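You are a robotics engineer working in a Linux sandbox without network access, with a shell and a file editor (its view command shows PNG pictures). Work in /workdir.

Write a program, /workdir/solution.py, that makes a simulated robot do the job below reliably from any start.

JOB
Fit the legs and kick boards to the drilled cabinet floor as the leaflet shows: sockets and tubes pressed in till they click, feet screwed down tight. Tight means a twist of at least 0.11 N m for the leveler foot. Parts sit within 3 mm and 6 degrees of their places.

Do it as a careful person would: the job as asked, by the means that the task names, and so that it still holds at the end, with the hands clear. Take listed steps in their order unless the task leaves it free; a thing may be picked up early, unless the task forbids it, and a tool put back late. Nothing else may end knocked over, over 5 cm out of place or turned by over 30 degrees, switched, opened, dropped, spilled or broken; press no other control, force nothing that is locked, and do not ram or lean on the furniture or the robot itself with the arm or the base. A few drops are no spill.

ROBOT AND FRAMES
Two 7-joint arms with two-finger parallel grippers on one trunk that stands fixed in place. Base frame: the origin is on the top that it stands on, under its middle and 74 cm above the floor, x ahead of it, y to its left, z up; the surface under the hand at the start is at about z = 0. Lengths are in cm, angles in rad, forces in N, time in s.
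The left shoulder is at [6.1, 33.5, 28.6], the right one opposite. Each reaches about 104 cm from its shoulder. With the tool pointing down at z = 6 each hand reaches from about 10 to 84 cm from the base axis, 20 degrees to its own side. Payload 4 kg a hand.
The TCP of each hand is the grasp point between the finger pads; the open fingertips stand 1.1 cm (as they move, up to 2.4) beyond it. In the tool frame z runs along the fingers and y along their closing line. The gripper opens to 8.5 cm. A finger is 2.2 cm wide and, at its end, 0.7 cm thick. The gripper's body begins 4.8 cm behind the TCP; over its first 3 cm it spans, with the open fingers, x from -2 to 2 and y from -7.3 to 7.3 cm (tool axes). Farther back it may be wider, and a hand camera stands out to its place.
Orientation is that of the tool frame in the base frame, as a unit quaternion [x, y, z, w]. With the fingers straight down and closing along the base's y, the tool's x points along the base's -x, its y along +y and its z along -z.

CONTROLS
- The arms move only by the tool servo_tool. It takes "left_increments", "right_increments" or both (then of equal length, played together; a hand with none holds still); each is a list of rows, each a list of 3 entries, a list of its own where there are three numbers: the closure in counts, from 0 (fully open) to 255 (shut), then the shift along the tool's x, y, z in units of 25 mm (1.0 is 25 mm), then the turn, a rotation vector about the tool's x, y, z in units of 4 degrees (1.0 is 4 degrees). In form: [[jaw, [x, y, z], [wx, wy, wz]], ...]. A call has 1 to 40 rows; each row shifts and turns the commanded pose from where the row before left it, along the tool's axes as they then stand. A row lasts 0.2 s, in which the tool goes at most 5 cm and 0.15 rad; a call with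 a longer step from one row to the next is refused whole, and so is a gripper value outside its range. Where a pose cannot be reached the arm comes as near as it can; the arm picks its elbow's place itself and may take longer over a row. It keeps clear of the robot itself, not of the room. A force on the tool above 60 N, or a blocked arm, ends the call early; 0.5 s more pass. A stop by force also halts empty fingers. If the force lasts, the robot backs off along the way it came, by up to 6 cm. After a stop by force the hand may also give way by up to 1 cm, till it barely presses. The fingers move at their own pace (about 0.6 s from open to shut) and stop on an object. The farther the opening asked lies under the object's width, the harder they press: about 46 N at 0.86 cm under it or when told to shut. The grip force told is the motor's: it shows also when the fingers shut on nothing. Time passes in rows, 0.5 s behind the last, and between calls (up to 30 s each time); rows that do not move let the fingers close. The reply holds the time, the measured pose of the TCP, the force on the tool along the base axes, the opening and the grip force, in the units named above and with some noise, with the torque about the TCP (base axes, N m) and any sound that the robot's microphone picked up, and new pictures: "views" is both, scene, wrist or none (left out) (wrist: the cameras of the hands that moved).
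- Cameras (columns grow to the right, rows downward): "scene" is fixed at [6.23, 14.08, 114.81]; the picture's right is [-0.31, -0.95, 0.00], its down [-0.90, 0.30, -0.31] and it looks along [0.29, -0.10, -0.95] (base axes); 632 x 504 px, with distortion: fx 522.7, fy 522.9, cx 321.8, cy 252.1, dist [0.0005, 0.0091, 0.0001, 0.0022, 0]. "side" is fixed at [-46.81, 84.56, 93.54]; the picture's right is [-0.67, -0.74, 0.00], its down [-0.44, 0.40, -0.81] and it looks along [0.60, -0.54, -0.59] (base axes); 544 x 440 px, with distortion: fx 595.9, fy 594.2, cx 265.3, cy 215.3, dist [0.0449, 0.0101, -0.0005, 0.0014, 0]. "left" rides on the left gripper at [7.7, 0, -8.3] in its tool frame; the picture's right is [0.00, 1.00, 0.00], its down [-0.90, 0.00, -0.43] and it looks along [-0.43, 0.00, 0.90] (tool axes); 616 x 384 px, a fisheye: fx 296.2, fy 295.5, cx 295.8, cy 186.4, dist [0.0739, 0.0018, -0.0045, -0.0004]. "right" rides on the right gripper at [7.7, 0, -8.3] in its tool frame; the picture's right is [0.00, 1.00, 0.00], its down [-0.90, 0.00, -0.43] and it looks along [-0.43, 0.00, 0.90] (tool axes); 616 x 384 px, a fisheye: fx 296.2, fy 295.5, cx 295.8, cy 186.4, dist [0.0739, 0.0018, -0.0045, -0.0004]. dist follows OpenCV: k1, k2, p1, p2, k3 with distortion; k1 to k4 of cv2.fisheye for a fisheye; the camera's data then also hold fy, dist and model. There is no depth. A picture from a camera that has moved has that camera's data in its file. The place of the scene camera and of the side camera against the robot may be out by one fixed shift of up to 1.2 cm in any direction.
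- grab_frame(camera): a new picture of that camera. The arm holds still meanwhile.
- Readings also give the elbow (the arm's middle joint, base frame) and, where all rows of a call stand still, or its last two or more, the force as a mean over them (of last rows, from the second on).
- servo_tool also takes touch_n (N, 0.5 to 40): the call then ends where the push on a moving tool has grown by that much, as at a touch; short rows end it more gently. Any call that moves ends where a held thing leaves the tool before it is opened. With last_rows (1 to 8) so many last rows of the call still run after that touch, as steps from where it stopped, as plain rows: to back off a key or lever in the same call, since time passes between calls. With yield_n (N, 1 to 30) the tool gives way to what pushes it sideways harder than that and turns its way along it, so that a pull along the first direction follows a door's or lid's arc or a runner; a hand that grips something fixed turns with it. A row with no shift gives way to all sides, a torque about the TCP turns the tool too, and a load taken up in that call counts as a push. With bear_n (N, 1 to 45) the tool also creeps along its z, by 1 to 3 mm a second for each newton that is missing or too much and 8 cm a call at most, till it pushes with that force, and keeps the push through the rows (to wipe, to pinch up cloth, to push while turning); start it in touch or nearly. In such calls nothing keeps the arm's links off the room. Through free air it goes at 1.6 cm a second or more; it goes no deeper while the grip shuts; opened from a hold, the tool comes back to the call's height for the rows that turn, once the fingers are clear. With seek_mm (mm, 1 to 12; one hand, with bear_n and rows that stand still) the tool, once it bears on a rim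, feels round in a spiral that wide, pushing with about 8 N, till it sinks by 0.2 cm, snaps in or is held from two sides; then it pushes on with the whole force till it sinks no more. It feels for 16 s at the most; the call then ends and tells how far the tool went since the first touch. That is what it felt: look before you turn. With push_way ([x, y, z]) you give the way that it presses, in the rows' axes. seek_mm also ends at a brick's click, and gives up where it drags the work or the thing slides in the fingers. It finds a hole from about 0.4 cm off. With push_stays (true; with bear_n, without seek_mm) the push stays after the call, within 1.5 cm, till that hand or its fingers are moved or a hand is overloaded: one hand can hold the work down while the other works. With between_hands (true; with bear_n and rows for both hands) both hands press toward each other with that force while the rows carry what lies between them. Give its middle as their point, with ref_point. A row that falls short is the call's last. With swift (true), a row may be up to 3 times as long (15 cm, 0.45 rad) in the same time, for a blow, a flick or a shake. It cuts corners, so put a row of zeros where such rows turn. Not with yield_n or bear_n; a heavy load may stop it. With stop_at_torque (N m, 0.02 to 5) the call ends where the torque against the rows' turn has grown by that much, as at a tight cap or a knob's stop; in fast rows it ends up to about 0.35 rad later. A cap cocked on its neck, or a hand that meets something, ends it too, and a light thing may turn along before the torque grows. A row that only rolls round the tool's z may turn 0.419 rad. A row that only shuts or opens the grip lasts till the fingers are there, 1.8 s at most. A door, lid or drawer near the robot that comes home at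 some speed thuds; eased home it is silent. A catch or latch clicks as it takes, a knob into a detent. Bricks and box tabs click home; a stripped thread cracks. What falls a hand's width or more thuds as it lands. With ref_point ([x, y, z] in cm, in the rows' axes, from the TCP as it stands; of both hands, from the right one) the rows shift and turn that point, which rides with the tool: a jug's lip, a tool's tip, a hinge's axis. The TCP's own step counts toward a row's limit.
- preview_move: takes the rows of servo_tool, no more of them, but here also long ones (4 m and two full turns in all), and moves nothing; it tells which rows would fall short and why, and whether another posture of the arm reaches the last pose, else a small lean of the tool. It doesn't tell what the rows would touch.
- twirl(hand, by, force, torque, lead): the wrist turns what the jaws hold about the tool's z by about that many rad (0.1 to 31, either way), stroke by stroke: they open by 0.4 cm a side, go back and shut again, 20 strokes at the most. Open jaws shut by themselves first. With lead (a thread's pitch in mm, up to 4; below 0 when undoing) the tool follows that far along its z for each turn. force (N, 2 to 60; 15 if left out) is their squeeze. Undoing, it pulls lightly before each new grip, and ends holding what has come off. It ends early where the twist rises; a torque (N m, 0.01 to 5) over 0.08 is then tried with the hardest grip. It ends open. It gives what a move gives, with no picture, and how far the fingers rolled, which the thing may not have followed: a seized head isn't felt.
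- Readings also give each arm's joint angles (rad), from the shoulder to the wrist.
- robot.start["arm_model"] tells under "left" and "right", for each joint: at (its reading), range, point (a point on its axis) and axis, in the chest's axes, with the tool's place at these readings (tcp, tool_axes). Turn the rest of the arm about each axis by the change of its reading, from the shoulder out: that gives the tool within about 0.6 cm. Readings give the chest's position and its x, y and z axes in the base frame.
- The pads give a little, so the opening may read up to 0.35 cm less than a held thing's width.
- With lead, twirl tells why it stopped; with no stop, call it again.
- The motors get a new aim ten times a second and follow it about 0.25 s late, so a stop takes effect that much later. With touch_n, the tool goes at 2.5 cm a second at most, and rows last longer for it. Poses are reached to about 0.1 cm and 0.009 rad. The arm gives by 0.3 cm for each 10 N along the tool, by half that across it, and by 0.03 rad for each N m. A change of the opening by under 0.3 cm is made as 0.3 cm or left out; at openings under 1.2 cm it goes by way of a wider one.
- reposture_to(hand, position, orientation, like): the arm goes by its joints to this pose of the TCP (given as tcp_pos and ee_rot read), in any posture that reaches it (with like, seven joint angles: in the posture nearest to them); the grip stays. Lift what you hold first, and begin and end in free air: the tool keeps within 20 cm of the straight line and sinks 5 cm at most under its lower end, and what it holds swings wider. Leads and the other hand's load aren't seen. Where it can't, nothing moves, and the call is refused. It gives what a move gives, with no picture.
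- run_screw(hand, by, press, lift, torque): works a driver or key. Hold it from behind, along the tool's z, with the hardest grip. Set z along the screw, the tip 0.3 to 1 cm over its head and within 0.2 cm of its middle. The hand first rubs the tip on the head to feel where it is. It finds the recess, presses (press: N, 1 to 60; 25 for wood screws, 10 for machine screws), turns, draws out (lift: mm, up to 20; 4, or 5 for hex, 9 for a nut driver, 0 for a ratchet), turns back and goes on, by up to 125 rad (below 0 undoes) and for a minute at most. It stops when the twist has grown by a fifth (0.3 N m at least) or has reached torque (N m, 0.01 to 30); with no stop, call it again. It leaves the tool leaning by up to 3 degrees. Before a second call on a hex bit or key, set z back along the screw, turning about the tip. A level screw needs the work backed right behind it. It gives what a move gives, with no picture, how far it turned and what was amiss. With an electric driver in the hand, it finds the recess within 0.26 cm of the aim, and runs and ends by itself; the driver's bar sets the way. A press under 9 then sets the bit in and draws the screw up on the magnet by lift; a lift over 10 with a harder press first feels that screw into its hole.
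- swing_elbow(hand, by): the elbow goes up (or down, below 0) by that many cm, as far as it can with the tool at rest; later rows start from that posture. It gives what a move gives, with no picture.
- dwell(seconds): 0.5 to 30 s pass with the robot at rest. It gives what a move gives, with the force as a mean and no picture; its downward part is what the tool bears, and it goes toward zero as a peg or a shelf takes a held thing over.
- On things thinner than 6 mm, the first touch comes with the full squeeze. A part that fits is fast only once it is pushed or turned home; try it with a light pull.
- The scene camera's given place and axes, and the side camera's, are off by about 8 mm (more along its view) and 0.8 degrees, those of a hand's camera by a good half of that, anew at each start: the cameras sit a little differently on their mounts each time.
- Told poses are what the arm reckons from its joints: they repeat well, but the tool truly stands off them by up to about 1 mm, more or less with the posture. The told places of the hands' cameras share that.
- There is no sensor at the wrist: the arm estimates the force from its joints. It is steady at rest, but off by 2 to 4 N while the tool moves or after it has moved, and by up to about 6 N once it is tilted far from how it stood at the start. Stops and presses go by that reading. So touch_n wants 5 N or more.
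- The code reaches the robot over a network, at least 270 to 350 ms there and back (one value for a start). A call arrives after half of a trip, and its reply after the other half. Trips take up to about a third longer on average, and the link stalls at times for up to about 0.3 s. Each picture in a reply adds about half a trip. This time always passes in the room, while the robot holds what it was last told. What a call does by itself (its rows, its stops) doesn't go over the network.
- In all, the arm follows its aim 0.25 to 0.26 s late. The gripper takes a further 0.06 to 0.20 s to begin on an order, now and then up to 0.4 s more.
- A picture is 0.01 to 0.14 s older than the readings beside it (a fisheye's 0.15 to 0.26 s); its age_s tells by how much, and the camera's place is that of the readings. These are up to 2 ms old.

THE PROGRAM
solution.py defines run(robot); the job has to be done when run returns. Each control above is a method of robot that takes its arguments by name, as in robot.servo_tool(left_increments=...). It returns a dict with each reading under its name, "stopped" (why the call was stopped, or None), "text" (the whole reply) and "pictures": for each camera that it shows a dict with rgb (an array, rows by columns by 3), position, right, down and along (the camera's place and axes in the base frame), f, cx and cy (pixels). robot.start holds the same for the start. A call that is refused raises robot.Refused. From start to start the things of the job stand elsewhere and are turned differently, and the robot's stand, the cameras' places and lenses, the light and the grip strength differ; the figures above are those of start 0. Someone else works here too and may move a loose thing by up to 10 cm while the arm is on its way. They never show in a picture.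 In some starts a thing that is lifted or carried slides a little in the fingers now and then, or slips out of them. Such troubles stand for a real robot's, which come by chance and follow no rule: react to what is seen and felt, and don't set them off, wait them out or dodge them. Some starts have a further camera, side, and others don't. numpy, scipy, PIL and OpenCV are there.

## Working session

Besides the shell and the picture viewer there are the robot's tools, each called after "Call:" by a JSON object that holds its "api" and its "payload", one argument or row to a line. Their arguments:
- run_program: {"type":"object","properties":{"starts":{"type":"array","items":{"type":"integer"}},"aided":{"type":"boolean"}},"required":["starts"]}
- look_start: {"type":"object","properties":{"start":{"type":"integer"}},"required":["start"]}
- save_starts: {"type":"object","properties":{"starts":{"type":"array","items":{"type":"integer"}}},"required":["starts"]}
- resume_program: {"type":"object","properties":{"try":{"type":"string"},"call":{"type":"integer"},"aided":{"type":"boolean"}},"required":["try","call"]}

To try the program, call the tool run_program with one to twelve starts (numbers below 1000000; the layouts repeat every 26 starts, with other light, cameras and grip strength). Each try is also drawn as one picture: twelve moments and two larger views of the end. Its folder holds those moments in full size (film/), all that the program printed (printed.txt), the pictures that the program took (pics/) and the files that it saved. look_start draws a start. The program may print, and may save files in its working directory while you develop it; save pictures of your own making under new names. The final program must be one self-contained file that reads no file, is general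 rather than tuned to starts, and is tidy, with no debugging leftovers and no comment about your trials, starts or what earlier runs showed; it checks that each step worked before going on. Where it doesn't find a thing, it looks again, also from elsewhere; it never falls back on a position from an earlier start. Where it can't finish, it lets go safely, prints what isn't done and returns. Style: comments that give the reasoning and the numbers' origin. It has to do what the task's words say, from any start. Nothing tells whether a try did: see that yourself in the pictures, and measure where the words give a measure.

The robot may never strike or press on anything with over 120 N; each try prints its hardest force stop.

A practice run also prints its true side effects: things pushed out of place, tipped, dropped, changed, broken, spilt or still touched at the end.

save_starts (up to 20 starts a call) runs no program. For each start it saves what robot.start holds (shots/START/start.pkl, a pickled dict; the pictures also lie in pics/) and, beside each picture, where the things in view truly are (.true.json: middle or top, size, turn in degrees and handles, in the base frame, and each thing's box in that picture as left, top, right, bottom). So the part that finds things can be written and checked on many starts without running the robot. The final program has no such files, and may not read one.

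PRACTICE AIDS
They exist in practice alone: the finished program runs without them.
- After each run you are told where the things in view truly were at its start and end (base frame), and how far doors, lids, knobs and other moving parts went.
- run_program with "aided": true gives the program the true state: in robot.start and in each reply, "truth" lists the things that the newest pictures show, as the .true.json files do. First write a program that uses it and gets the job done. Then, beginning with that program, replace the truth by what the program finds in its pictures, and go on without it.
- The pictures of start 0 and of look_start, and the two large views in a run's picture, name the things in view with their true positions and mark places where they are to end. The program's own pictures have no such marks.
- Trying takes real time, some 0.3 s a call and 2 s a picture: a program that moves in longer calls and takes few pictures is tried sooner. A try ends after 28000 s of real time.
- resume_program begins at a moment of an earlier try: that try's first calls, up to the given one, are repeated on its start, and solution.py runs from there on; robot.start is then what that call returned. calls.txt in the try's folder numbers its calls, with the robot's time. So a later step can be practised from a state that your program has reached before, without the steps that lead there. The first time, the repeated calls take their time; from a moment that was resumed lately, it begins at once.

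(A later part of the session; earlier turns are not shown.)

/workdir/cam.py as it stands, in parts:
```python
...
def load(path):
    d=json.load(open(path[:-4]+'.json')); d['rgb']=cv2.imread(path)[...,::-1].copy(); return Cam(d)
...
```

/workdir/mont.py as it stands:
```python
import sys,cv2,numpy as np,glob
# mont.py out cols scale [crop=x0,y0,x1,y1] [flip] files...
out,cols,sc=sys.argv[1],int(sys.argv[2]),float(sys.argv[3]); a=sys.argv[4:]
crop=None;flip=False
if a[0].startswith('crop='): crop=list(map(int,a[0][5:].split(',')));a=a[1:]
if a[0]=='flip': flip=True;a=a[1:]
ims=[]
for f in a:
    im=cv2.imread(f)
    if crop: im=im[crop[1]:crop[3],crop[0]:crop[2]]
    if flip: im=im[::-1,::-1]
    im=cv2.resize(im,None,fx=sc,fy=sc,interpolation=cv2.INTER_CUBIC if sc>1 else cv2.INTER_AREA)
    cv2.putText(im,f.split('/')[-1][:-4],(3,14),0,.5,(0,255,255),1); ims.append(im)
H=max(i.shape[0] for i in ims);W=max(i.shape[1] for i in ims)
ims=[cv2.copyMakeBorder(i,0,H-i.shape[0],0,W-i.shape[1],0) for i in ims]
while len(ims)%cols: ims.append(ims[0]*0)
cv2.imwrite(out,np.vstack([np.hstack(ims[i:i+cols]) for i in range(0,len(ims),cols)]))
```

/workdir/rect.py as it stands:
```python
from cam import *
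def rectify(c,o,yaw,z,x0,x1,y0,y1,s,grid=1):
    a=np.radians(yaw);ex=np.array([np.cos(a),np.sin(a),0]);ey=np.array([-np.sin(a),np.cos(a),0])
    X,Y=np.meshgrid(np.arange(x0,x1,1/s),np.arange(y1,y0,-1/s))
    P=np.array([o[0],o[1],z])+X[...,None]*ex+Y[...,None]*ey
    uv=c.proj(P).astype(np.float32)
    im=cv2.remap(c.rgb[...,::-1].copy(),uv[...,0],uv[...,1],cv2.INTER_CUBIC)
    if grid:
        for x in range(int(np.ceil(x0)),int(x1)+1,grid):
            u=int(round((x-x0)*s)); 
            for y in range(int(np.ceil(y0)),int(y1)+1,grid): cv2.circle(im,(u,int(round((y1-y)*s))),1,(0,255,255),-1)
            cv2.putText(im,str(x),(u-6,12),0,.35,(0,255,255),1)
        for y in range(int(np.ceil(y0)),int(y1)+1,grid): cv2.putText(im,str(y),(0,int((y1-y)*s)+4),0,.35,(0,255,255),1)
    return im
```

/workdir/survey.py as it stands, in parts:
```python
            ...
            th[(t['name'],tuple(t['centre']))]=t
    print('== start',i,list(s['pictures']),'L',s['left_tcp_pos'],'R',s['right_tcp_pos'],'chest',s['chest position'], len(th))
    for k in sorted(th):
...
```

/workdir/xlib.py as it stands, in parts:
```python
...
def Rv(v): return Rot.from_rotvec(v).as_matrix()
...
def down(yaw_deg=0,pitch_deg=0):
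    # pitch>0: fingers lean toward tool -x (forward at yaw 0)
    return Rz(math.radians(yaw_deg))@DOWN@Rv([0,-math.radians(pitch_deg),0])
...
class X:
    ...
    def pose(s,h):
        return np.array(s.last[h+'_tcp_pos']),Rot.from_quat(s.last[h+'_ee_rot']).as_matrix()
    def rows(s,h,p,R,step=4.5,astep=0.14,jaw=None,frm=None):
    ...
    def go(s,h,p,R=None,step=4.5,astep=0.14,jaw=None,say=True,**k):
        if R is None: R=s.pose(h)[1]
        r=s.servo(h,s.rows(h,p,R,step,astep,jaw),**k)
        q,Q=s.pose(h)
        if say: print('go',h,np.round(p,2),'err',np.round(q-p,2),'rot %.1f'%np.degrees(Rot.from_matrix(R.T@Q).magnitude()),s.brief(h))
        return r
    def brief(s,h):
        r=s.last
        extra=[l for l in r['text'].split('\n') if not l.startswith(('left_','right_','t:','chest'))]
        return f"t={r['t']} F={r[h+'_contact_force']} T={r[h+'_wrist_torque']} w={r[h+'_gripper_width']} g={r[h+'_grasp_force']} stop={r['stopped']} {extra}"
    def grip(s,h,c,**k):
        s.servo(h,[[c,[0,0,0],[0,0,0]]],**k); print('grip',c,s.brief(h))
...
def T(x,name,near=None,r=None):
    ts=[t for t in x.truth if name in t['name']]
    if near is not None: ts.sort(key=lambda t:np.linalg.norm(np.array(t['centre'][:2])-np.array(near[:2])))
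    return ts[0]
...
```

```bash
cd /workdir
cat > kin.py <<'E'
import numpy as np, math
from scipy.spatial.transform import Rotation as Rot
def rots(axis,ang):
    K=np.array([[0,-axis[2],axis[1]],[axis[2],0,-axis[0]],[-axis[1],axis[0],0]])
    a=np.asarray(ang)[...,None,None]
    return np.eye(3)+np.sin(a)*K+(1-np.cos(a))*(K@K)
class Kin:
    def __init__(s,start,h):
        m=start['arm_model'][h]; c=np.array(start['chest position'],float)
        s.lim=np.array(m['range'])
        s.ax=np.array(m['axis'],float); s.ax/=np.linalg.norm(s.ax,axis=1,keepdims=True)
        s.pt=np.array(m['point'])+c; s.tcp=np.array(m['tcp'])+c; s.R=np.array(m['tool_axes']).T
        p,R,pts,axs=s.fk(-np.array(m['at']))
        s.tcp,s.R,s.pt,s.ax=p,R,pts,axs
    def fk(s,q):
        q=np.asarray(q,float); A=np.broadcast_to(np.eye(3),q.shape[:-1]+(3,3)); b=np.zeros(q.shape[:-1]+(3,)); pts=[];axs=[]
        for i in range(7):
            pts.append(A@s.pt[i]+b); axs.append(A@s.ax[i])
            A=A@rots(s.ax[i],q[...,i]); b=pts[-1]-A@s.pt[i]
        return A@s.tcp+b,A@s.R,np.stack(pts,-2),np.stack(axs,-2)
    def step(s,q,p,R,lam=1e-3):
        P,Q,pts,axs=s.fk(q)
        J=np.concatenate([np.cross(axs,P[...,None,:]-pts)/100,axs*0.3],-1)
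        E=R@np.swapaxes(Q,-1,-2)
        w=0.5*np.stack([E[...,2,1]-E[...,1,2],E[...,0,2]-E[...,2,0],E[...,1,0]-E[...,0,1]],-1)
        e=np.concatenate([(p-P)/100,w*.3],-1)
        JT=J;J=np.swapaxes(J,-1,-2)
        return q+(JT@np.linalg.solve(J@JT+lam**2*np.eye(6),e[...,None]))[...,0],np.linalg.norm(e,axis=-1)
    def ik(s,q,p,R,n=30):
        q=np.array(q,float)
        for i in range(n):
            q2,e=s.step(q,p,R,0.02); d=q2-q; q=q+d/np.maximum(1,np.abs(d).max(-1,keepdims=True)/.3)
        return q,e
E
python3 - <<'E'
from kin import *
import pickle,json
np.set_printoptions(precision=2,suppress=True,linewidth=200)
for i in (0,):
    st=pickle.load(open(f'shots/{i}/start.pkl','rb'))
    for h in('left','right'):
        k=Kin(st,h); print(h,k.pt.tolist().__repr__()[:0],k.pt,k.ax.round(2).tolist(),k.tcp,k.R.round(2).tolist())
for i in range(26):
    st=pickle.load(open(f'shots/{i}/start.pkl','rb'))
    print(i,np.array(st['left_joint angles']),np.array(st['right_joint angles']),st['pictures']['scene']['position'].round(),st['pictures']['scene']['f'],st['pictures']['left']['f'], st['pictures'].get('side',{}).get('position',np.zeros(1)).round())
E
```

```text
left  [[  5.98  32.99  15.76]
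 [  5.98  33.53  28.59]
 [  5.97  34.17  49.63]
 [  5.97  33.53  70.67]
 [  5.97  32.89  91.52]
 [  5.98  32.88 102.11]
 [  5.98  32.86 118.85]] [[0.0, 0.0, -1.0], [0.0, 1.0, 0.0], [-0.0, 0.0, 1.0], [0.0, 1.0, 0.0], [0.0, 0.0, 1.0], [0.0, 1.0, -0.0], [0.0, 0.0, 1.0]] [  5.98  32.86 133.06] [[-1.0, -0.0, 0.0], [0.0, -1.0, 0.0], [0.0, 0.0, 1.0]]
right  [[  5.98 -33.01  15.76]
 [  5.98 -33.55  28.59]
 [  5.98 -34.18  49.63]
 [  5.98 -33.55  70.67]
 [  5.97 -32.91  91.51]
 [  5.98 -32.89 102.11]
 [  5.98 -32.87 118.85]] [[0.0, 0.0, 1.0], [0.0, 1.0, 0.0], [0.0, -0.0, -1.0], [0.0, 1.0, -0.0], [-0.0, -0.0, -1.0], [0.0, 1.0, -0.0], [-0.0, -0.0, -1.0]] [  5.99 -32.86 133.06] [[-1.0, -0.0, 0.0], [0.0, -1.0, 0.0], [0.0, 0.0, 1.0]]
0 [ 0.24  0.62 -0.5   1.07  0.29  1.51  2.46] [ 2.09 -0.55  1.28  1.75  0.52  1.56  2.28] [  6.  14. 115.] 522.7 296.2 [-47.  85.  94.]
1 [ 0.41  0.5  -0.34  1.43  0.17  1.23  2.38] [ 0.34  0.4   0.96  1.4  -0.33  1.51 -2.53] [ 17.  14. 128.] 430.1 296.2 [-146. -231.   92.]
2 [ 0.7   0.81  0.07  0.64 -0.05  1.69  2.48] [ 0.66  0.39  1.25  1.56 -0.37  1.46 -2.53] [  3.  27. 111.] 434.4 296.2 [-52.  76.  99.]
3 [ 0.83  0.38  0.01  1.29 -0.    1.48  2.32] [-0.01  0.36  0.59  1.69 -0.21  1.16 -2.48] [-12.  13. 114.] 495.0 296.2 [-12. -97. 104.]
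4 [ 0.14  0.37 -0.52  1.44  0.18  1.38  2.47] [-0.25  0.26 -0.81  1.53  0.19  1.43  2.57] [-10.  -6. 113.] 647.9 296.2 [127.  15. 111.]
5 [-0.26  0.58 -0.91  1.49  0.47  1.29  2.44] [-0.83  0.66 -1.55  1.61  0.66  1.53  2.4 ] [  1.  -5. 117.] 495.7 296.2 [-32.  64.  85.]
6 [-0.7   0.47 -1.22  1.55  0.44  1.43  2.6 ] [ 0.28  0.39 -0.4   1.39  0.15  1.4   2.46] [  4.  13. 113.] 558.3 296.2 [ 31. -73.  68.]
7 [ 0.68  0.81  0.07  0.55 -0.05  1.78  2.49] [-0.22  0.31  0.5   1.5  -0.15  1.37 -2.42] [ -9.   6. 116.] 504.9 296.2 [  -8. -109.  106.]
8 [ 0.55  0.79 -0.28  0.72  0.2   1.66  2.4 ] [-0.1   0.55  0.62  1.41 -0.32  1.28 -2.4 ] [ 12.   5. 107.] 431.7 296.2 [-54.  29. 105.]
9 [-0.04  0.37 -0.72  1.53  0.25  1.33  2.44] [-0.75  0.71 -1.5   1.65  0.71  1.47  2.32] [ -8. -13. 109.] 487.9 296.2 [130. -14.  85.]
10 [ 0.44  0.69 -0.3   0.96  0.19  1.51  2.46] [ 1.83 -0.68  1.21  1.74  0.63  1.66  2.49] [ -4.  -5. 120.] 630.9 296.2 [ 80. -51.  94.]
11 [ 0.62  0.85 -0.27  0.53  0.21  1.77  2.39] [-0.55  0.41  0.21  1.5  -0.09  1.24 -2.37] [-17.  -5. 146.] 680.6 296.2 [ -8. -98.  64.]
12 [ 0.39  0.69 -0.39  0.91  0.24  1.59  2.44] [ 0.38  0.57  0.95  1.44 -0.47  1.37 -2.55] [ -1.  10. 119.] 509.8 296.2 [-34.  57.  90.]
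13 [ 0.59  0.78 -0.18  0.69  0.13  1.68  2.44] [ 0.06  0.42  0.75  1.4  -0.28  1.44 -2.46] [ 16.   2. 114.] 448.9 296.2 [  5. -89.  75.]
14 [ 0.59  0.71 -0.02  0.74  0.01  1.68  2.53] [ 0.73  0.43  1.48  1.67 -0.43  1.44 -2.34] [ 53. -38. 115.] 471.4 296.2 [ -54. -101.  100.]
15 [ 0.75  0.42 -0.12  1.44  0.05  1.28  2.27] [ 0.05  0.15  0.59  1.64 -0.08  1.38 -2.59] [  1.  20. 118.] 468.9 296.2 [ -74. -173.  136.]
16 [-0.05  0.25 -0.56  1.58  0.13  1.35  2.62] [-0.22  0.28 -0.8   1.49  0.2   1.46  2.55] [  8.  32. 116.] 480.3 296.2 [103.  20.  83.]
17 [ 0.43  0.23 -0.32  1.51  0.07  1.42  2.39] [-0.46  0.48 -0.92  1.66  0.41  1.2   2.59] [ 54.  28. 117.] 405.4 296.2 [-64. 119. 128.]
18 [-0.21  0.55 -0.85  1.42  0.41  1.36  2.49] [-0.46  0.56 -1.13  1.46  0.51  1.43  2.45] [-16.  -0. 113.] 390.2 296.2 [ 77. 124.  92.]
19 [ 0.44  0.22 -0.31  1.49  0.07  1.44  2.39] [ 0.82  0.48  1.49  1.79 -0.49  1.34 -2.36] [ 33.  13. 119.] 455.5 296.2 [-35.  67.  81.]
20 [ 0.76  0.45 -0.13  1.49  0.06  1.21  2.25] [-0.07  0.13  0.57  1.68 -0.07  1.36 -2.49] [ -2.  -5. 122.] 635.3 296.2 [ -33. -111.   90.]
21 [ 0.61  0.84 -0.27  0.6   0.2   1.72  2.38] [-0.5   0.3   0.26  1.49 -0.08  1.36 -2.38] [  2.   2. 120.] 418.6 296.2 [ -17. -125.   91.]
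22 [ 0.49  0.45  0.91  1.5  -0.36  1.36 -2.7 ] [-0.09  0.38 -0.72  1.67  0.27  1.19  2.45] [ -9.   9. 110.] 480.4 296.2 [ -63. -102.  117.]
23 [ 0.43  0.19 -0.27  1.55  0.05  1.42  2.44] [-0.63  0.57 -1.34  1.46  0.56  1.54  2.46] [ -8. -14. 117.] 645.4 296.2 [ 73.  54. 100.]
24 [ 0.12  0.39 -0.52  1.59  0.2   1.22  2.46] [-0.48  0.48 -0.93  1.66  0.41  1.22  2.6 ] [  2.   1. 115.] 519.2 296.2 [ 93. -12.  83.]
25 [ 0.28  0.64 -0.5   0.93  0.29  1.63  2.46] [-0.74  0.6  -1.45  1.52  0.6   1.54  2.44] [ 41.   5. 113.] 553.2 296.2 [ -68. -153.  136.]
```

Call:
{"api": "save_starts", "payload": {
  "starts": [26,27,37,63,40]
}}

```text
shots/26: start.pkl, pics/000_scene.true.json, pics/000_right.true.json, pics/000_left.true.json, pics/000_side.true.json
shots/27: start.pkl, pics/000_scene.true.json, pics/000_right.true.json, pics/000_left.true.json, pics/000_side.true.json
shots/37: start.pkl, pics/000_scene.true.json, pics/000_right.true.json, pics/000_left.true.json, pics/000_side.true.json
shots/63: start.pkl, pics/000_scene.true.json, pics/000_right.true.json, pics/000_left.true.json, pics/000_side.true.json
shots/40: start.pkl, pics/000_scene.true.json, pics/000_right.true.json, pics/000_left.true.json, pics/000_side.true.json
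```

```bash
cd /workdir; python3 - <<'E'
import json,glob,pickle
for a,b in((0,26),(1,27),(11,37),(11,63),(14,40)):
    for i in (a,b):
        th={}
        for f in glob.glob(f'shots/{i}/pics/*.true.json'):
            for t in json.load(open(f))['things']: th[(t['name'],tuple(t['centre']))]=t
        st=pickle.load(open(f'shots/{i}/start.pkl','rb'))
        print(i,[k[1][:2] for k in sorted(th)][:8],st['left_tcp_pos'],st['right_joint angles'][:3],list(st['pictures']),st['pictures']['scene']['position'].round(),st['pictures']['left']['f'],st['pictures']['left']['rgb'].shape)
E
```

```text
0 [(36.9, 23.9), (26.2, 2.4), (8.2, -10.1), (24.5, -47.3), (45.2, -30.8), (55.0, -39.9), (25.3, -22.6), (35.7, -42.6)] [53.85, 7.58, 30.16] [2.089, -0.545, 1.278] ['scene', 'right', 'left', 'side'] [  6.  14. 115.] 296.2 (384, 616, 3)
26 [(36.9, 23.8), (26.2, 2.4), (8.2, -10.1), (24.5, -47.3), (45.2, -30.8), (55.0, -39.9), (25.3, -22.6), (35.7, -42.6)] [53.95, 6.26, 31.56] [-0.927, 0.724, -1.646] ['scene', 'right', 'left', 'side'] [ 28.  -5. 118.] 296.2 (384, 616, 3)
1 [(18.7, 20.6), (36.4, 7.0), (12.4, -22.0), (25.8, -24.2), (42.9, -38.5), (48.5, -46.1), (12.5, -10.3), (33.2, -19.5)] [45.73, 4.61, 24.36] [0.34, 0.401, 0.965] ['scene', 'right', 'left', 'side'] [ 17.  14. 128.] 296.2 (384, 616, 3)
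27 [(18.8, 20.6), (36.4, 7.0), (12.3, -22.0), (25.8, -24.2), (42.9, -38.5), (48.5, -46.2), (12.5, -10.3), (33.2, -19.5)] [54.13, 4.81, 33.54] [0.175, 0.607, 0.871] ['scene', 'right', 'left', 'side'] [-19.  15. 122.] 296.2 (384, 616, 3)
11 [(31.1, 9.8), (28.9, -9.1), (31.8, -38.0), (32.6, -48.6), (34.5, -58.4), (44.5, -55.4), (-8.6, -16.1), (20.7, -32.6)] [53.94, -6.39, 32.06] [-0.548, 0.41, 0.215] ['scene', 'right', 'left', 'side'] [-17.  -5. 146.] 296.2 (384, 616, 3)
37 [(31.1, 9.8), (28.9, -9.1), (31.8, -38.0), (32.6, -48.6), (34.5, -58.4), (44.5, -55.4), (-8.6, -16.1), (20.7, -32.6)] [54.28, -1.82, 31.02] [-0.602, 0.417, 0.175] ['scene', 'right', 'left', 'side'] [ -2.   7. 112.] 296.2 (384, 616, 3)
11 [(31.1, 9.8), (28.9, -9.1), (31.8, -38.0), (32.6, -48.6), (34.5, -58.4), (44.5, -55.4), (-8.6, -16.1), (20.7, -32.6)] [53.94, -6.39, 32.06] [-0.548, 0.41, 0.215] ['scene', 'right', 'left', 'side'] [-17.  -5. 146.] 296.2 (384, 616, 3)
63 [(31.1, 9.8), (28.9, -9.1), (31.8, -38.0), (32.6, -48.6), (34.5, -58.4), (44.5, -55.4), (-8.6, -16.1), (20.7, -32.6)] [54.26, -2.87, 29.67] [-0.377, 0.459, 0.356] ['scene', 'right', 'left', 'side'] [ -5.   6. 111.] 296.2 (384, 616, 3)
14 [(24.5, 14.0), (35.5, -17.0), (12.6, -59.9), (37.5, -65.9), (50.4, -55.0), (53.0, -66.4), (17.1, -20.7), (33.2, -39.5)] [54.34, -0.39, 32.97] [0.726, 0.431, 1.482] ['scene', 'right', 'left', 'side'] [ 53. -38. 115.] 296.2 (384, 616, 3)
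40 [(24.5, 14.0), (35.5, -17.0), (12.6, -59.9), (37.5, -65.9), (50.4, -55.0), (53.0, -66.4), (17.1, -20.7), (33.2, -39.5)] [37.53, -2.51, 24.7] [0.284, 0.173, 0.82] ['scene', 'right', 'left', 'side'] [ 61.  11. 149.] 296.2 (384, 616, 3)
```

```bash
cd /workdir; cat > solution.py <<'E'
import sys; sys.path.insert(0,'/workdir')
from xlib import *
from kin import *
np.set_printoptions(precision=2,suppress=True,linewidth=200)
def run(robot):
    x=X(robot); h='right'
    K={a:Kin(robot.start,a) for a in('left','right')}
    def rep(h,p,R,seed):
        q,e=K[h].ik(seed,np.array(p,float),R)
        t=x.last['t']
        try: x.last=robot.reposture_to(hand=h,position=list(map(float,p)),orientation=Rot.from_matrix(R).as_quat().tolist(),like=q.tolist())
        except robot.Refused as ex: print('REFUSED',ex); return
        print('rep',p,'want',q,'got',np.array(x.last[h+'_joint angles']),'dt %.1f'%(x.last['t']-t),x.pose(h)[0]-p,x.brief(h).split('stop=')[1])
    def mv(h,p,R):
        q=np.array(x.last[h+'_joint angles']);p0,R0=x.pose(h);rv=Rot.from_matrix(R0.T@R).as_rotvec();t=x.last['t'];q0=q
        for s in np.linspace(0,1,40)[1:]: q,e=K[h].ik(q,p0+(np.array(p)-p0)*s,R0@Rv(rv*s),3)
        x.go(h,p,R,say=False)
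        print('mv',p,'sim',q,'got',np.array(x.last[h+'_joint angles']),'dt %.1f'%(x.last['t']-t),x.pose(h)[0]-p,'fk',K[h].fk(x.last[h+'_joint angles'])[0]-x.pose(h)[0],x.brief(h).split('stop=')[1])
    rep(h,[40,-30,32],down(0),[0,.3,0,1.5,0,1.3,2.8])
    rep(h,[40,-30,32],down(90),[0,.3,0,1.5,0,1.3,1.5])
    rep('left',[40,40,32],down(-90),[0,.3,0,1.5,0,1.3,1.5])
    mv(h,[40,-30,12],down(90))
    mv(h,[30,0,15],down(90))
    mv(h,[30,0,15],down(180))
    mv(h,[30,0,15],down(270))
    mv(h,[50,-50,15],down(270))
    mv(h,[50,-50,15],down(270,45))
    mv(h,[40,-30,15],down(270,-45))
    mv(h,[40,-30,15],down(180))
    mv(h,[40,-30,32],down(180))
    mv(h,[12,-5,25],down(180))
    mv(h,[12,-5,8],down(180))
    mv(h,[9,-5,8],down(180))
    mv(h,[12,-5,25],down(180))
    mv(h,[40,-30,32],down(180))
    r=robot.preview_move(right_increments=x.rows(h,[10,-30,10],down(180),step=5)); print(r.keys(),r['text'])
    r=robot.preview_move(right_increments=x.rows(h,[0,0,25],down(180),step=5)); print(r['text'])
    r=robot.preview_move(right_increments=x.rows(h,[40,40,32],down(180),step=5)); print(r['text'])
    r=robot.preview_move(right_increments=x.rows(h,[40,-10,32],down(180),step=5)); print(r['text'])
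    x.last=robot.swing_elbow(hand=h,by=-8); print(x.last[h+'_joint angles'],x.brief(h))
    mv(h,[40,-10,32],down(180))
    rep(h,[0,-60,30],down(90),[-1.8,.1,0,1.9,0,1.3,0])
    rep(h,[40,-30,32],down(0),[0,.3,0,1.5,0,1.3,-2.8])
    rep(h,[40,-30,32],down(20),[0,.3,0,1.5,0,1.3,2.8])
    mv(h,[30,-2,10],down(90))
    for cnt in (0,60,120,180,255):
        x.grip(h,cnt)
        x.go(h,[28,-1,5.2],down(90),say=False)
        x.go(h,[28,-1,2],down(90),step=0.15,touch_n=5,say=False); print(x.pose(h)[0],x.last['right_contact_force'])
        x.go(h,[28,-1,8],down(90),say=False,views='wrist')
E
```

```text
(no output)
```

Call:
{"api": "run_program", "payload": {
  "starts": [0]
}}

```text
start 0: the program ran to its end; ended at 155 s after 47 calls; force stops 0; side effects: none; picture: runs/006_start0/film.png
truly, at the start (base frame, cm): drilled cabinet floor middle [26.2, 2.4, 0.9], turned 88.0 degrees; long kick board middle [35.4, 45.5, 4.5], turned -36.0 degrees; short kick board middle [37.5, 30.2, 4.5], turned 180.0 degrees; corner connector middle [36.9, 23.9, 4.5], turned -124.0 degrees; leveler socket middle [25.3, -22.6, 2.2], turned 46.0 degrees; leveler socket middle [35.7, -42.6, 2.1], turned 89.0 degrees; leveler socket middle [41.8, -19.5, 2.3], turned -90.0 degrees; leveler socket middle [50.4, -19.5, 2.3], turned -90.0 degrees; leveler tube middle [5.1, -20.8, 1.4], turned -64.0 degrees; leveler tube middle [45.8, 0.3, 1.4], turned 138.0 degrees; leveler tube middle [45.9, -41.3, 1.4], turned -36.0 degrees; leveler tube middle [53.8, -31.4, 4.6], turned 49.0 degrees; leveler foot middle [55.0, -39.9, 1.7], turned -106.0 degrees; leveler foot middle [45.2, -30.8, 1.7], turned 144.0 degrees; leveler foot middle [8.2, -10.1, 1.7], turned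 -164.0 degrees; leveler foot middle [24.5, -47.3, 1.7], turned 69.0 degrees
truly, at the end (base frame, cm): drilled cabinet floor middle [26.2, 2.4, 0.9], turned 88.0 degrees; long kick board middle [35.4, 45.5, 4.5], turned -36.0 degrees; short kick board middle [37.5, 30.2, 4.5], turned 180.0 degrees; corner connector middle [36.9, 23.9, 4.5], turned -124.0 degrees; leveler socket middle [25.3, -22.6, 2.2], turned 46.0 degrees; leveler socket middle [35.7, -42.6, 2.1], turned 89.0 degrees; leveler socket middle [41.8, -19.5, 2.3], turned -90.0 degrees; leveler socket middle [50.4, -19.5, 2.3], turned -90.0 degrees; leveler tube middle [5.1, -20.8, 1.4], turned -64.0 degrees; leveler tube middle [45.8, 0.3, 1.4], turned 138.0 degrees; leveler tube middle [45.9, -41.3, 1.4], turned -36.0 degrees; leveler tube middle [53.8, -31.4, 4.6], turned 49.0 degrees; leveler foot middle [55.0, -39.9, 1.7], turned -106.0 degrees; leveler foot middle [45.2, -30.8, 1.7], turned 144.0 degrees; leveler foot middle [8.2, -10.1, 1.7], turned -164.0 degrees; leveler foot middle [24.5, -47.3, 1.7], turned 69.0 degrees
02] None 
mv [40, -30, 32] sim [-0.02  0.09 -0.12  1.72  0.01  1.33 -0.1 ] got [-0.02  0.09 -0.12  1.72  0.01  1.33 -0.1 ] dt 3.5 [-0.12  0.03  0.18] fk [-0.03  0.02 -0.04] None 
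dict_keys(['stopped', 'text', 'right hand would fall short', 'pictures']) right hand would fall short: row 6, 7, 8 (row 6: joint 4 at its end (1 is at the shoulder); short by 2.8 cm and 0.0 rad; no clear posture reaches the last pose from here)
right hand would fall short: row 11 (row 11: the arm would meet the robot's body; short by 1.9 cm and 0.0 rad; no clear posture reaches the last pose from here; it does with the tool turned by [-0.192, 0.192, 0.0] rad about the base axes)
right hand would fall short: row 11, 12, 13, 14 (row 11: joint 4, 6 at its end (1 is at the shoulder); short by 2.5 cm and 0.0 rad; no clear posture reaches the last pose from here)
every row is in reach
[-0.948, 0.641, -1.749, 1.7, 0.63, 1.573, -0.846] t=76.4 p=[39.88, -29.96, 32.17] F=[0.6, -1.0, -0.9] T=[-0.06, 0.04, 0.13] w=8.51 g=0.1 stop=None 
mv [40, -10, 32] sim [-0.23  0.61 -1.42  1.5   0.6   1.54 -1.19] got [-0.23  0.61 -1.42  1.5   0.6   1.55 -1.18] dt 2.7 [ 0.   -0.17 -0.02] fk [-0.01 -0.06  0.02] None 
rep [0, -60, 30] want [-1.81 -0.05 -0.01  1.94 -0.    1.26  0.22] got [-1.71 -0.05  0.07  1.94  0.01  1.26  0.21] dt 5.4 [ 0.03 -0.04 -0.04] None 
rep [40, -30, 32] want [ 0.1   0.09  0.02  1.73 -0.    1.33 -3.22] got [ 1.07  0.12  1.12  1.75 -0.11  1.34 -3.07] dt 10.5 [-0.01 -0.09  0.  ] None 
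rep [40, -30, 32] want [-0.03  0.09 -0.13  1.72  0.01  1.33  3.39] got [-0.96  0.31 -1.34  1.7   0.31  1.38  3.05] dt 19.5 [0.04 0.02 0.02] None 
mv [30, -2, 10] sim [ 0.22  0.79 -1.09  1.96  0.88  0.96  2.96] got [ 0.15  0.91 -1.26  1.97  1.01  1.09  2.85] dt 3.5 [ 0.   -0.18 -0.05] fk [-0.   -0.08 -0.02] None 
grip 0 t=119.9 p=[29.86, -2.14, 9.83] F=[1.0, -0.9, -0.2] T=[0.12, 0.15, 0.13] w=8.51 g=0.1 stop=None 
[28.12 -1.    2.9 ] [0.4, 0.9, 0.4]
grip 60 t=128.4 p=[27.93, -0.97, 7.97] F=[0.9, 0.5, -0.1] T=[-0.38, 0.25, -0.06] w=6.52 g=0.0 stop=None 
[28.05 -1.05  3.55] [0.9, 0.5, 0.2]
grip 120 t=135.8 p=[27.98, -1.04, 7.97] F=[1.3, 0.0, -1.1] T=[-0.19, 0.1, 0.07] w=4.52 g=0.0 stop=None 
[28.03 -0.97  3.99] [1.1, 0.0, 0.1]
grip 180 t=142.5 p=[27.93, -0.95, 7.94] F=[0.0, 0.5, -0.1] T=[-0.18, -0.19, -0.03] w=2.52 g=0.1 stop=None 
[28.1  -1.06  4.19] [0.1, 1.6, 0.9]
grip 255 t=149.8 p=[27.87, -1.0, 7.98] F=[-0.2, 0.8, 0.0] T=[-0.16, -0.01, -0.02] w=0.0 g=34.4 stop=None 
[28.12 -1.    4.19] [0.1, -0.4, 0.9]
```

```bash
cd /workdir; cat $(ls -d runs/* | tail -1)/printed.txt | cut -c1-520 | head -42
```

```text
rep [40, -30, 32] want [ 0.01  0.09 -0.09  1.72  0.01  1.33  3.05] got [ 0.07  0.09 -0.02  1.73  0.01  1.33  3.05] dt 6.2 [0.01 0.04 0.  ] None 
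rep [40, -30, 32] want [ 0.2   0.08  0.13  1.73 -0.01  1.33 -1.64] got [ 0.27  0.08  0.21  1.74 -0.02  1.32 -1.63] dt 14.6 [ 0.01 -0.03 -0.02] None 
rep [40, 40, 32] want [-0.01  0.1   0.22  1.72 -0.02  1.33 -1.34] got [ 0.02  0.1   0.26  1.72 -0.03  1.33 -1.33] dt 12.0 [-0.01  0.02  0.01] None 
mv [40, -30, 12] sim [ 0.23  0.36  0.19  2.13 -0.11  0.66 -1.54] got [ 0.17  0.37  0.11  2.12 -0.06  0.67 -1.59] dt 1.8 [-0.07 -0.04 -0.01] fk [-0.03  0.01 -0.03] None 
mv [30, 0, 15] sim [ 0.96  0.43  0.03  1.88 -0.01  0.84 -2.5 ] got [ 0.98  0.43  0.05  1.88 -0.02  0.84 -2.48] dt 3.4 [ 0.09 -0.04 -0.06] fk [0.   0.   0.01] None 
mv [30, 0, 15] sim [ 0.68  0.46 -0.35  1.86  0.2   0.86 -1.14] got [ 0.68  0.45 -0.37  1.87  0.21  0.86 -1.15] dt 4.0 [-0.08  0.01  0.1 ] fk [-0.06 -0.06 -0.03] None 
mv [30, 0, 15] sim [ 0.4   0.56 -0.79  1.85  0.49  0.93  0.16] got [ 0.39  0.56 -0.79  1.86  0.49  0.93  0.16] dt 3.3 [ 0.01  0.04 -0.03] fk [-0.05 -0.02  0.02] None 
mv [50, -50, 15] sim [-0.86  0.69 -0.8   1.64  0.55  1.05  1.46] got [-0.87  0.7  -0.81  1.64  0.56  1.06  1.47] dt 3.4 [-0.19 -0.11  0.  ] fk [-0.06 -0.04 -0.02] None 
mv [50, -50, 15] sim [-0.17  0.7  -0.42  1.84  1.15  1.24  0.64] got [-0.16  0.7  -0.42  1.84  1.15  1.24  0.63] dt 2.3 [0.03 0.12 0.05] fk [-0.04  0.02 -0.02] None 
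mv [40, -30, 15] sim [-1.22  0.97 -1.17  2.01  0.13  0.83  1.67] got [-1.22  0.96 -1.17  2.    0.12  0.84  1.68] dt 3.4 [0.03 0.06 0.  ] fk [-0.07  0.    0.01] None 
mv [40, -30, 15] sim [-0.21  0.33 -0.37  2.07  0.17  0.77 -0.27] got [-0.05  0.31 -0.17  2.08  0.08  0.76 -0.17] dt 3.5 [ 0.05 -0.02  0.03] fk [-0.01 -0.08 -0.03] None 
mv [40, -30, 32] sim [-0.08  0.09 -0.18  1.72  0.02  1.33 -0.1 ] got [-0.08  0.09 -0.17  1.73  0.01  1.33 -0.1 ] dt 1.7 [-0.02 -0.08 -0.04] fk [-0.06 -0.01 -0.02] None 
mv [12, -5, 25] sim [ 0.49  0.07 -0.9   2.02  0.06  1.08 -1.42] got [ 0.5   0.07 -0.89  2.01  0.06  1.09 -1.41] dt 3.0 [-0.05  0.1   0.09] fk [-0.    0.04  0.03] None 
mv [12, -5, 8] sim [ 0.89  0.46 -0.61  2.32  0.56  0.5  -1.95] got [ 0.91  0.46 -0.57  2.32  0.53  0.49 -1.91] dt 1.7 [ 0.08 -0.05 -0.03] fk [-0.04 -0.04 -0.02] None 
mv [9, -5, 8] sim [ 1.02  0.45 -0.56  2.33  0.52  0.48 -2.01] got [ 1.03  0.44 -0.55  2.33  0.52  0.48 -2.01] dt 1.2 [ 0.03 -0.02  0.01] fk [-0.02  0.07  0.01] None 
mv [12, -5, 25] sim [ 0.59  0.06 -0.79  2.02  0.05  1.08 -1.4 ] got [ 0.55  0.06 -0.83  2.02  0.04  1.08 -1.4 ] dt 1.7 [ 0.06  0.05 -0.01] fk [-0.01 -0.04  0.02] None 
mv [40, -30, 32] sim [-0.02  0.09 -0.12  1.72  0.01  1.33 -0.1 ] got [-0.02  0.09 -0.12  1.72  0.01  1.33 -0.1 ] dt 3.5 [-0.12  0.03  0.18] fk [-0.03  0.02 -0.04] None 
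dict_keys(['stopped', 'text', 'right hand would fall short', 'pictures']) right hand would fall short: row 6, 7, 8 (row 6: joint 4 at its end (1 is at the shoulder); short by 2.8 cm and 0.0 rad; no clear posture reaches the last pose from here)
right hand would fall short: row 11 (row 11: the arm would meet the robot's body; short by 1.9 cm and 0.0 rad; no clear posture reaches the last pose from here; it does with the tool turned by [-0.192, 0.192, 0.0] rad about the base axes)
right hand would fall short: row 11, 12, 13, 14 (row 11: joint 4, 6 at its end (1 is at the shoulder); short by 2.5 cm and 0.0 rad; no clear posture reaches the last pose from here)
every row is in reach
[-0.948, 0.641, -1.749, 1.7, 0.63, 1.573, -0.846] t=76.4 p=[39.88, -29.96, 32.17] F=[0.6, -1.0, -0.9] T=[-0.06, 0.04, 0.13] w=8.51 g=0.1 stop=None 
mv [40, -10, 32] sim [-0.23  0.61 -1.42  1.5   0.6   1.54 -1.19] got [-0.23  0.61 -1.42  1.5   0.6   1.55 -1.18] dt 2.7 [ 0.   -0.17 -0.02] fk [-0.01 -0.06  0.02] None 
rep [0, -60, 30] want [-1.81 -0.05 -0.01  1.94 -0.    1.26  0.22] got [-1.71 -0.05  0.07  1.94  0.01  1.26  0.21] dt 5.4 [ 0.03 -0.04 -0.04] None 
rep [40, -30, 32] want [ 0.1   0.09  0.02  1.73 -0.    1.33 -3.22] got [ 1.07  0.12  1.12  1.75 -0.11  1.34 -3.07] dt 10.5 [-0.01 -0.09  0.  ] None 
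rep [40, -30, 32] want [-0.03  0.09 -0.13  1.72  0.01  1.33  3.39] got [-0.96  0.31 -1.34  1.7   0.31  1.38  3.05] dt 19.5 [0.04 0.02 0.02] None 
mv [30, -2, 10] sim [ 0.22  0.79 -1.09  1.96  0.88  0.96  2.96] got [ 0.15  0.91 -1.26  1.97  1.01  1.09  2.85] dt 3.5 [ 0.   -0.18 -0.05] fk [-0.   -0.08 -0.02] None 
grip 0 t=119.9 p=[29.86, -2.14, 9.83] F=[1.0, -0.9, -0.2] T=[0.12, 0.15, 0.13] w=8.51 g=0.1 stop=None 
[28.12 -1.    2.9 ] [0.4, 0.9, 0.4]
grip 60 t=128.4 p=[27.93, -0.97, 7.97] F=[0.9, 0.5, -0.1] T=[-0.38, 0.25, -0.06] w=6.52 g=0.0 stop=None 
[28.05 -1.05  3.55] [0.9, 0.5, 0.2]
grip 120 t=135.8 p=[27.98, -1.04, 7.97] F=[1.3, 0.0, -1.1] T=[-0.19, 0.1, 0.07] w=4.52 g=0.0 stop=None 
[28.03 -0.97  3.99] [1.1, 0.0, 0.1]
grip 180 t=142.5 p=[27.93, -0.95, 7.94] F=[0.0, 0.5, -0.1] T=[-0.18, -0.19, -0.03] w=2.52 g=0.1 stop=None 
[28.1  -1.06  4.19] [0.1, 1.6, 0.9]
grip 255 t=149.8 p=[27.87, -1.0, 7.98] F=[-0.2, 0.8, 0.0] T=[-0.16, -0.01, -0.02] w=0.0 g=34.4 stop=None 
[28.12 -1.    4.19] [0.1, -0.4, 0.9]
```

```bash
cd /workdir
python3 - <<'E'
from cam import *
import json,glob
import matplotlib
E
python3 - <<'E'
from cam import *
import json,glob
np.set_printoptions(precision=2,suppress=True,linewidth=200)
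def feat(rgb):
    f=cv2.GaussianBlur(rgb.astype(np.float32),(0,0),0.8)+8
    L=np.log(f); return np.dstack([L[...,0]-L[...,2],L[...,1]-(L[...,0]+L[...,2])/2,L.mean(-1)])
tiles=[]
for i,cn in [(0,'right'),(5,'right'),(7,'right'),(11,'right'),(22,'right'),(16,'right'),(5,'left'),(6,'left'),(9,'left')]:
    c=load(f'shots/{i}/pics/000_{cn}.png');F=feat(c.rgb)
    v=np.clip(F[...,0]*300+60,0,255).astype(np.uint8)
    tiles.append(np.vstack([c.rgb[:260,:,::-1],cv2.cvtColor(v,cv2.COLOR_GRAY2BGR)[:260]]))
cv2.imwrite('v/a.png',np.vstack([np.hstack(tiles[k:k+3]) for k in (0,3,6)]))
E
```

```text
Traceback (most recent call last):
  File "<stdin>", line 3, in <module>
ModuleNotFoundError: No module named 'matplotlib'
```

View /workdir/v/a.png

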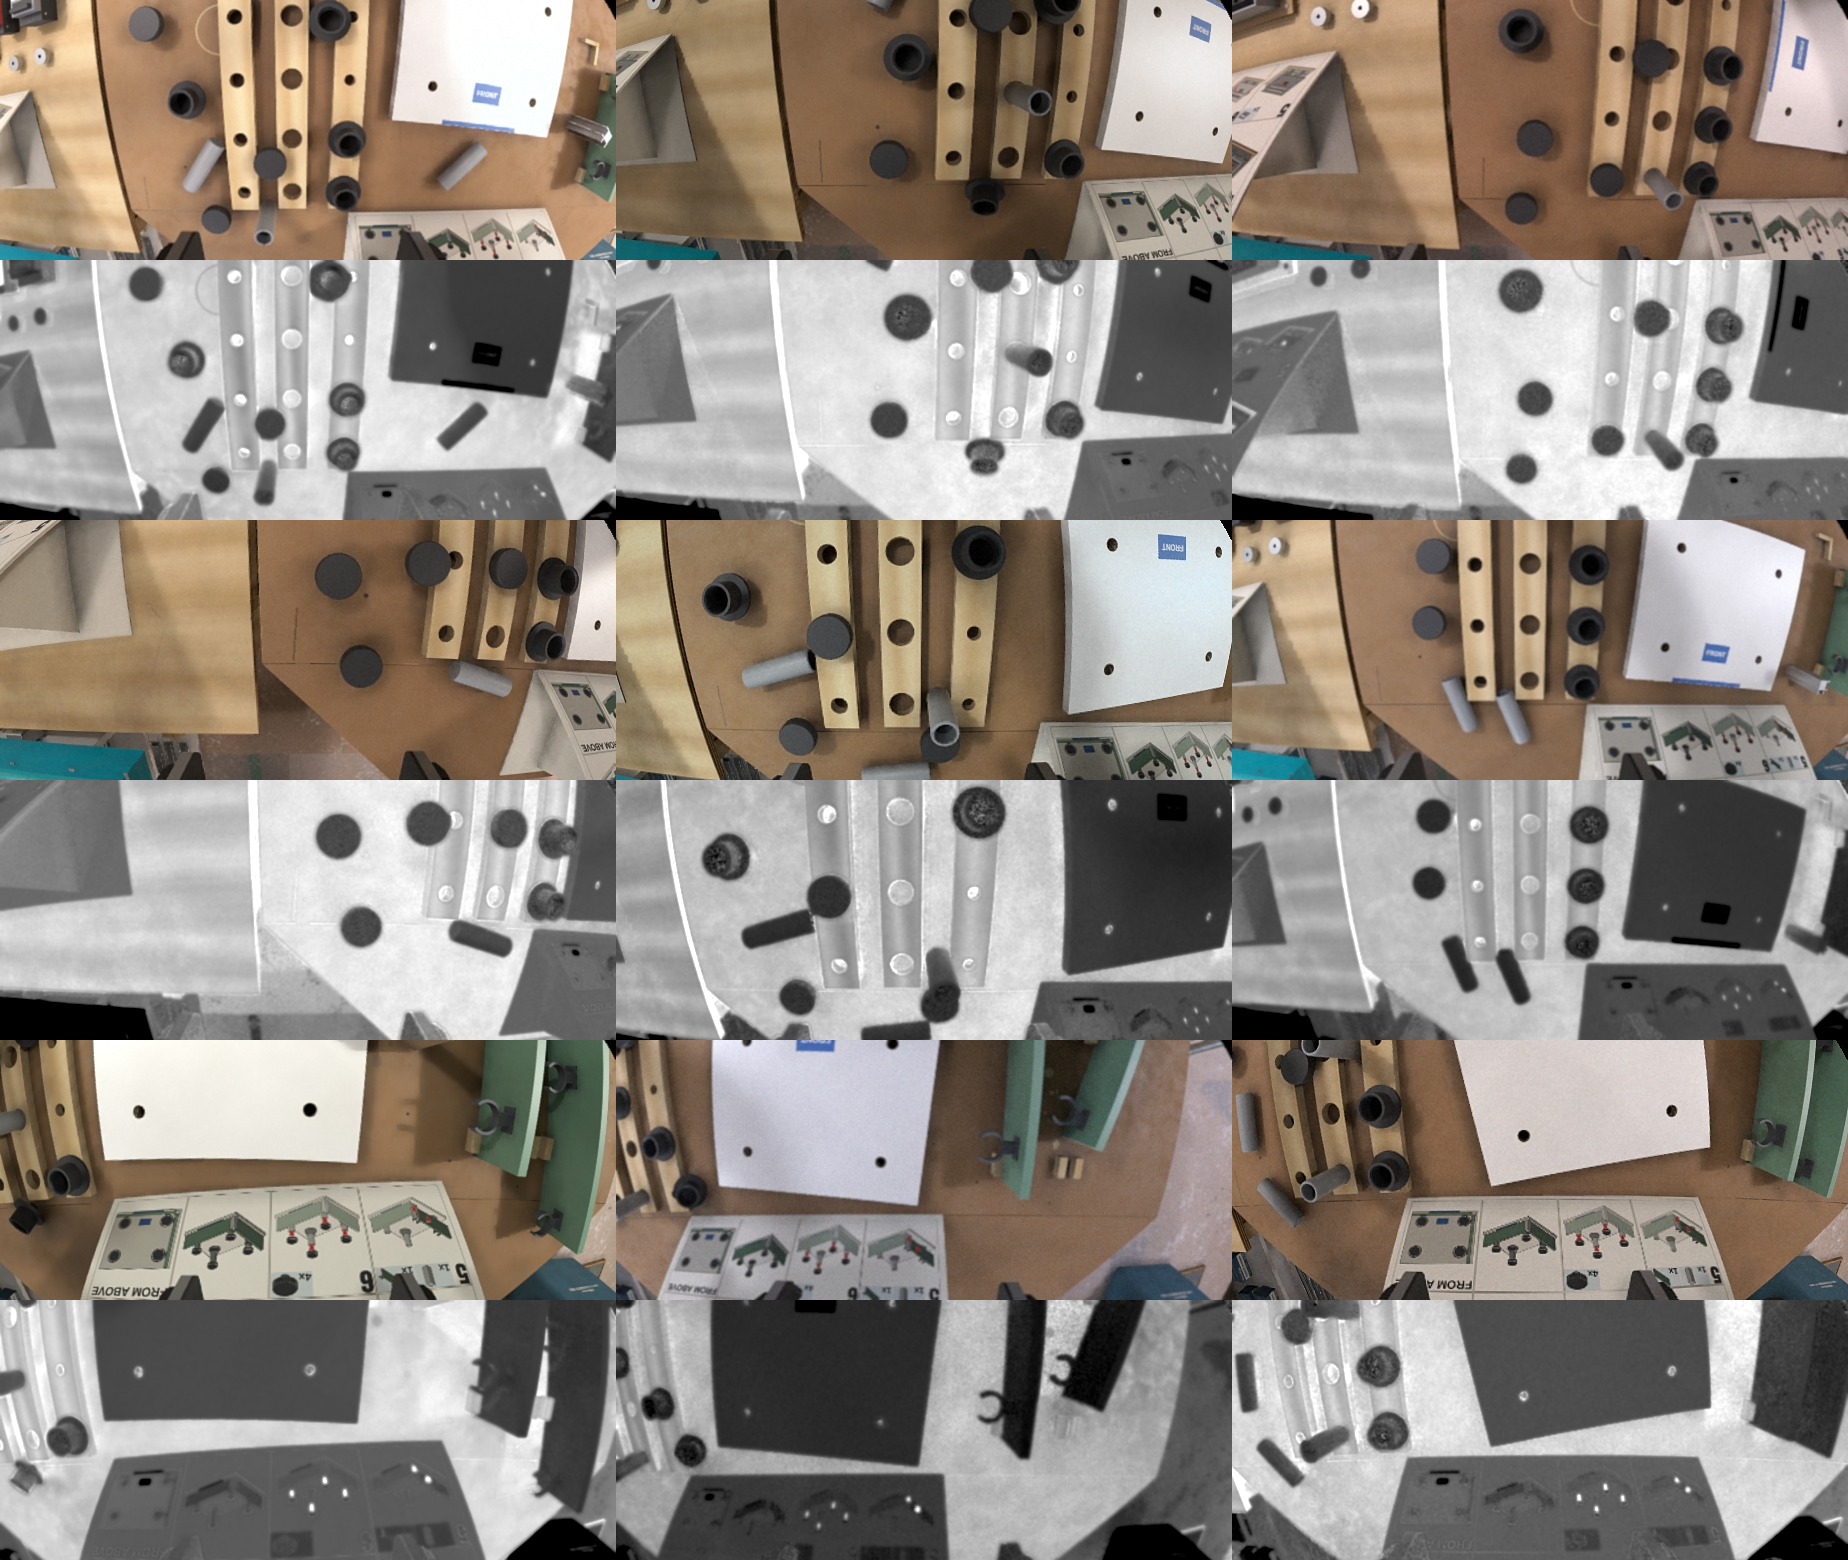

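```bash
cd /workdir; python3 - <<'E'
from rect import *
a=rectify(load('shots/0/pics/000_right.png'),[37.5,-27.5],0,1.6,-19,19,-12,12,24)
b=rectify(load('shots/4/pics/000_right.png'),[37.5,-17.5],0,1.6,-19,19,-12,12,24)
c=rectify(load('shots/4/pics/000_scene.png'),[37.5,-17.5],0,1.6,-19,19,-12,12,24)
d=rectify(load('shots/21/pics/000_right.png'),[37.5,-37.5],0,1.6,-19,19,-12,12,24)
cv2.imwrite('v/a.png',np.vstack([np.hstack([a,b]),np.hstack([c,d])]))
E
```

```text
(no output)
```

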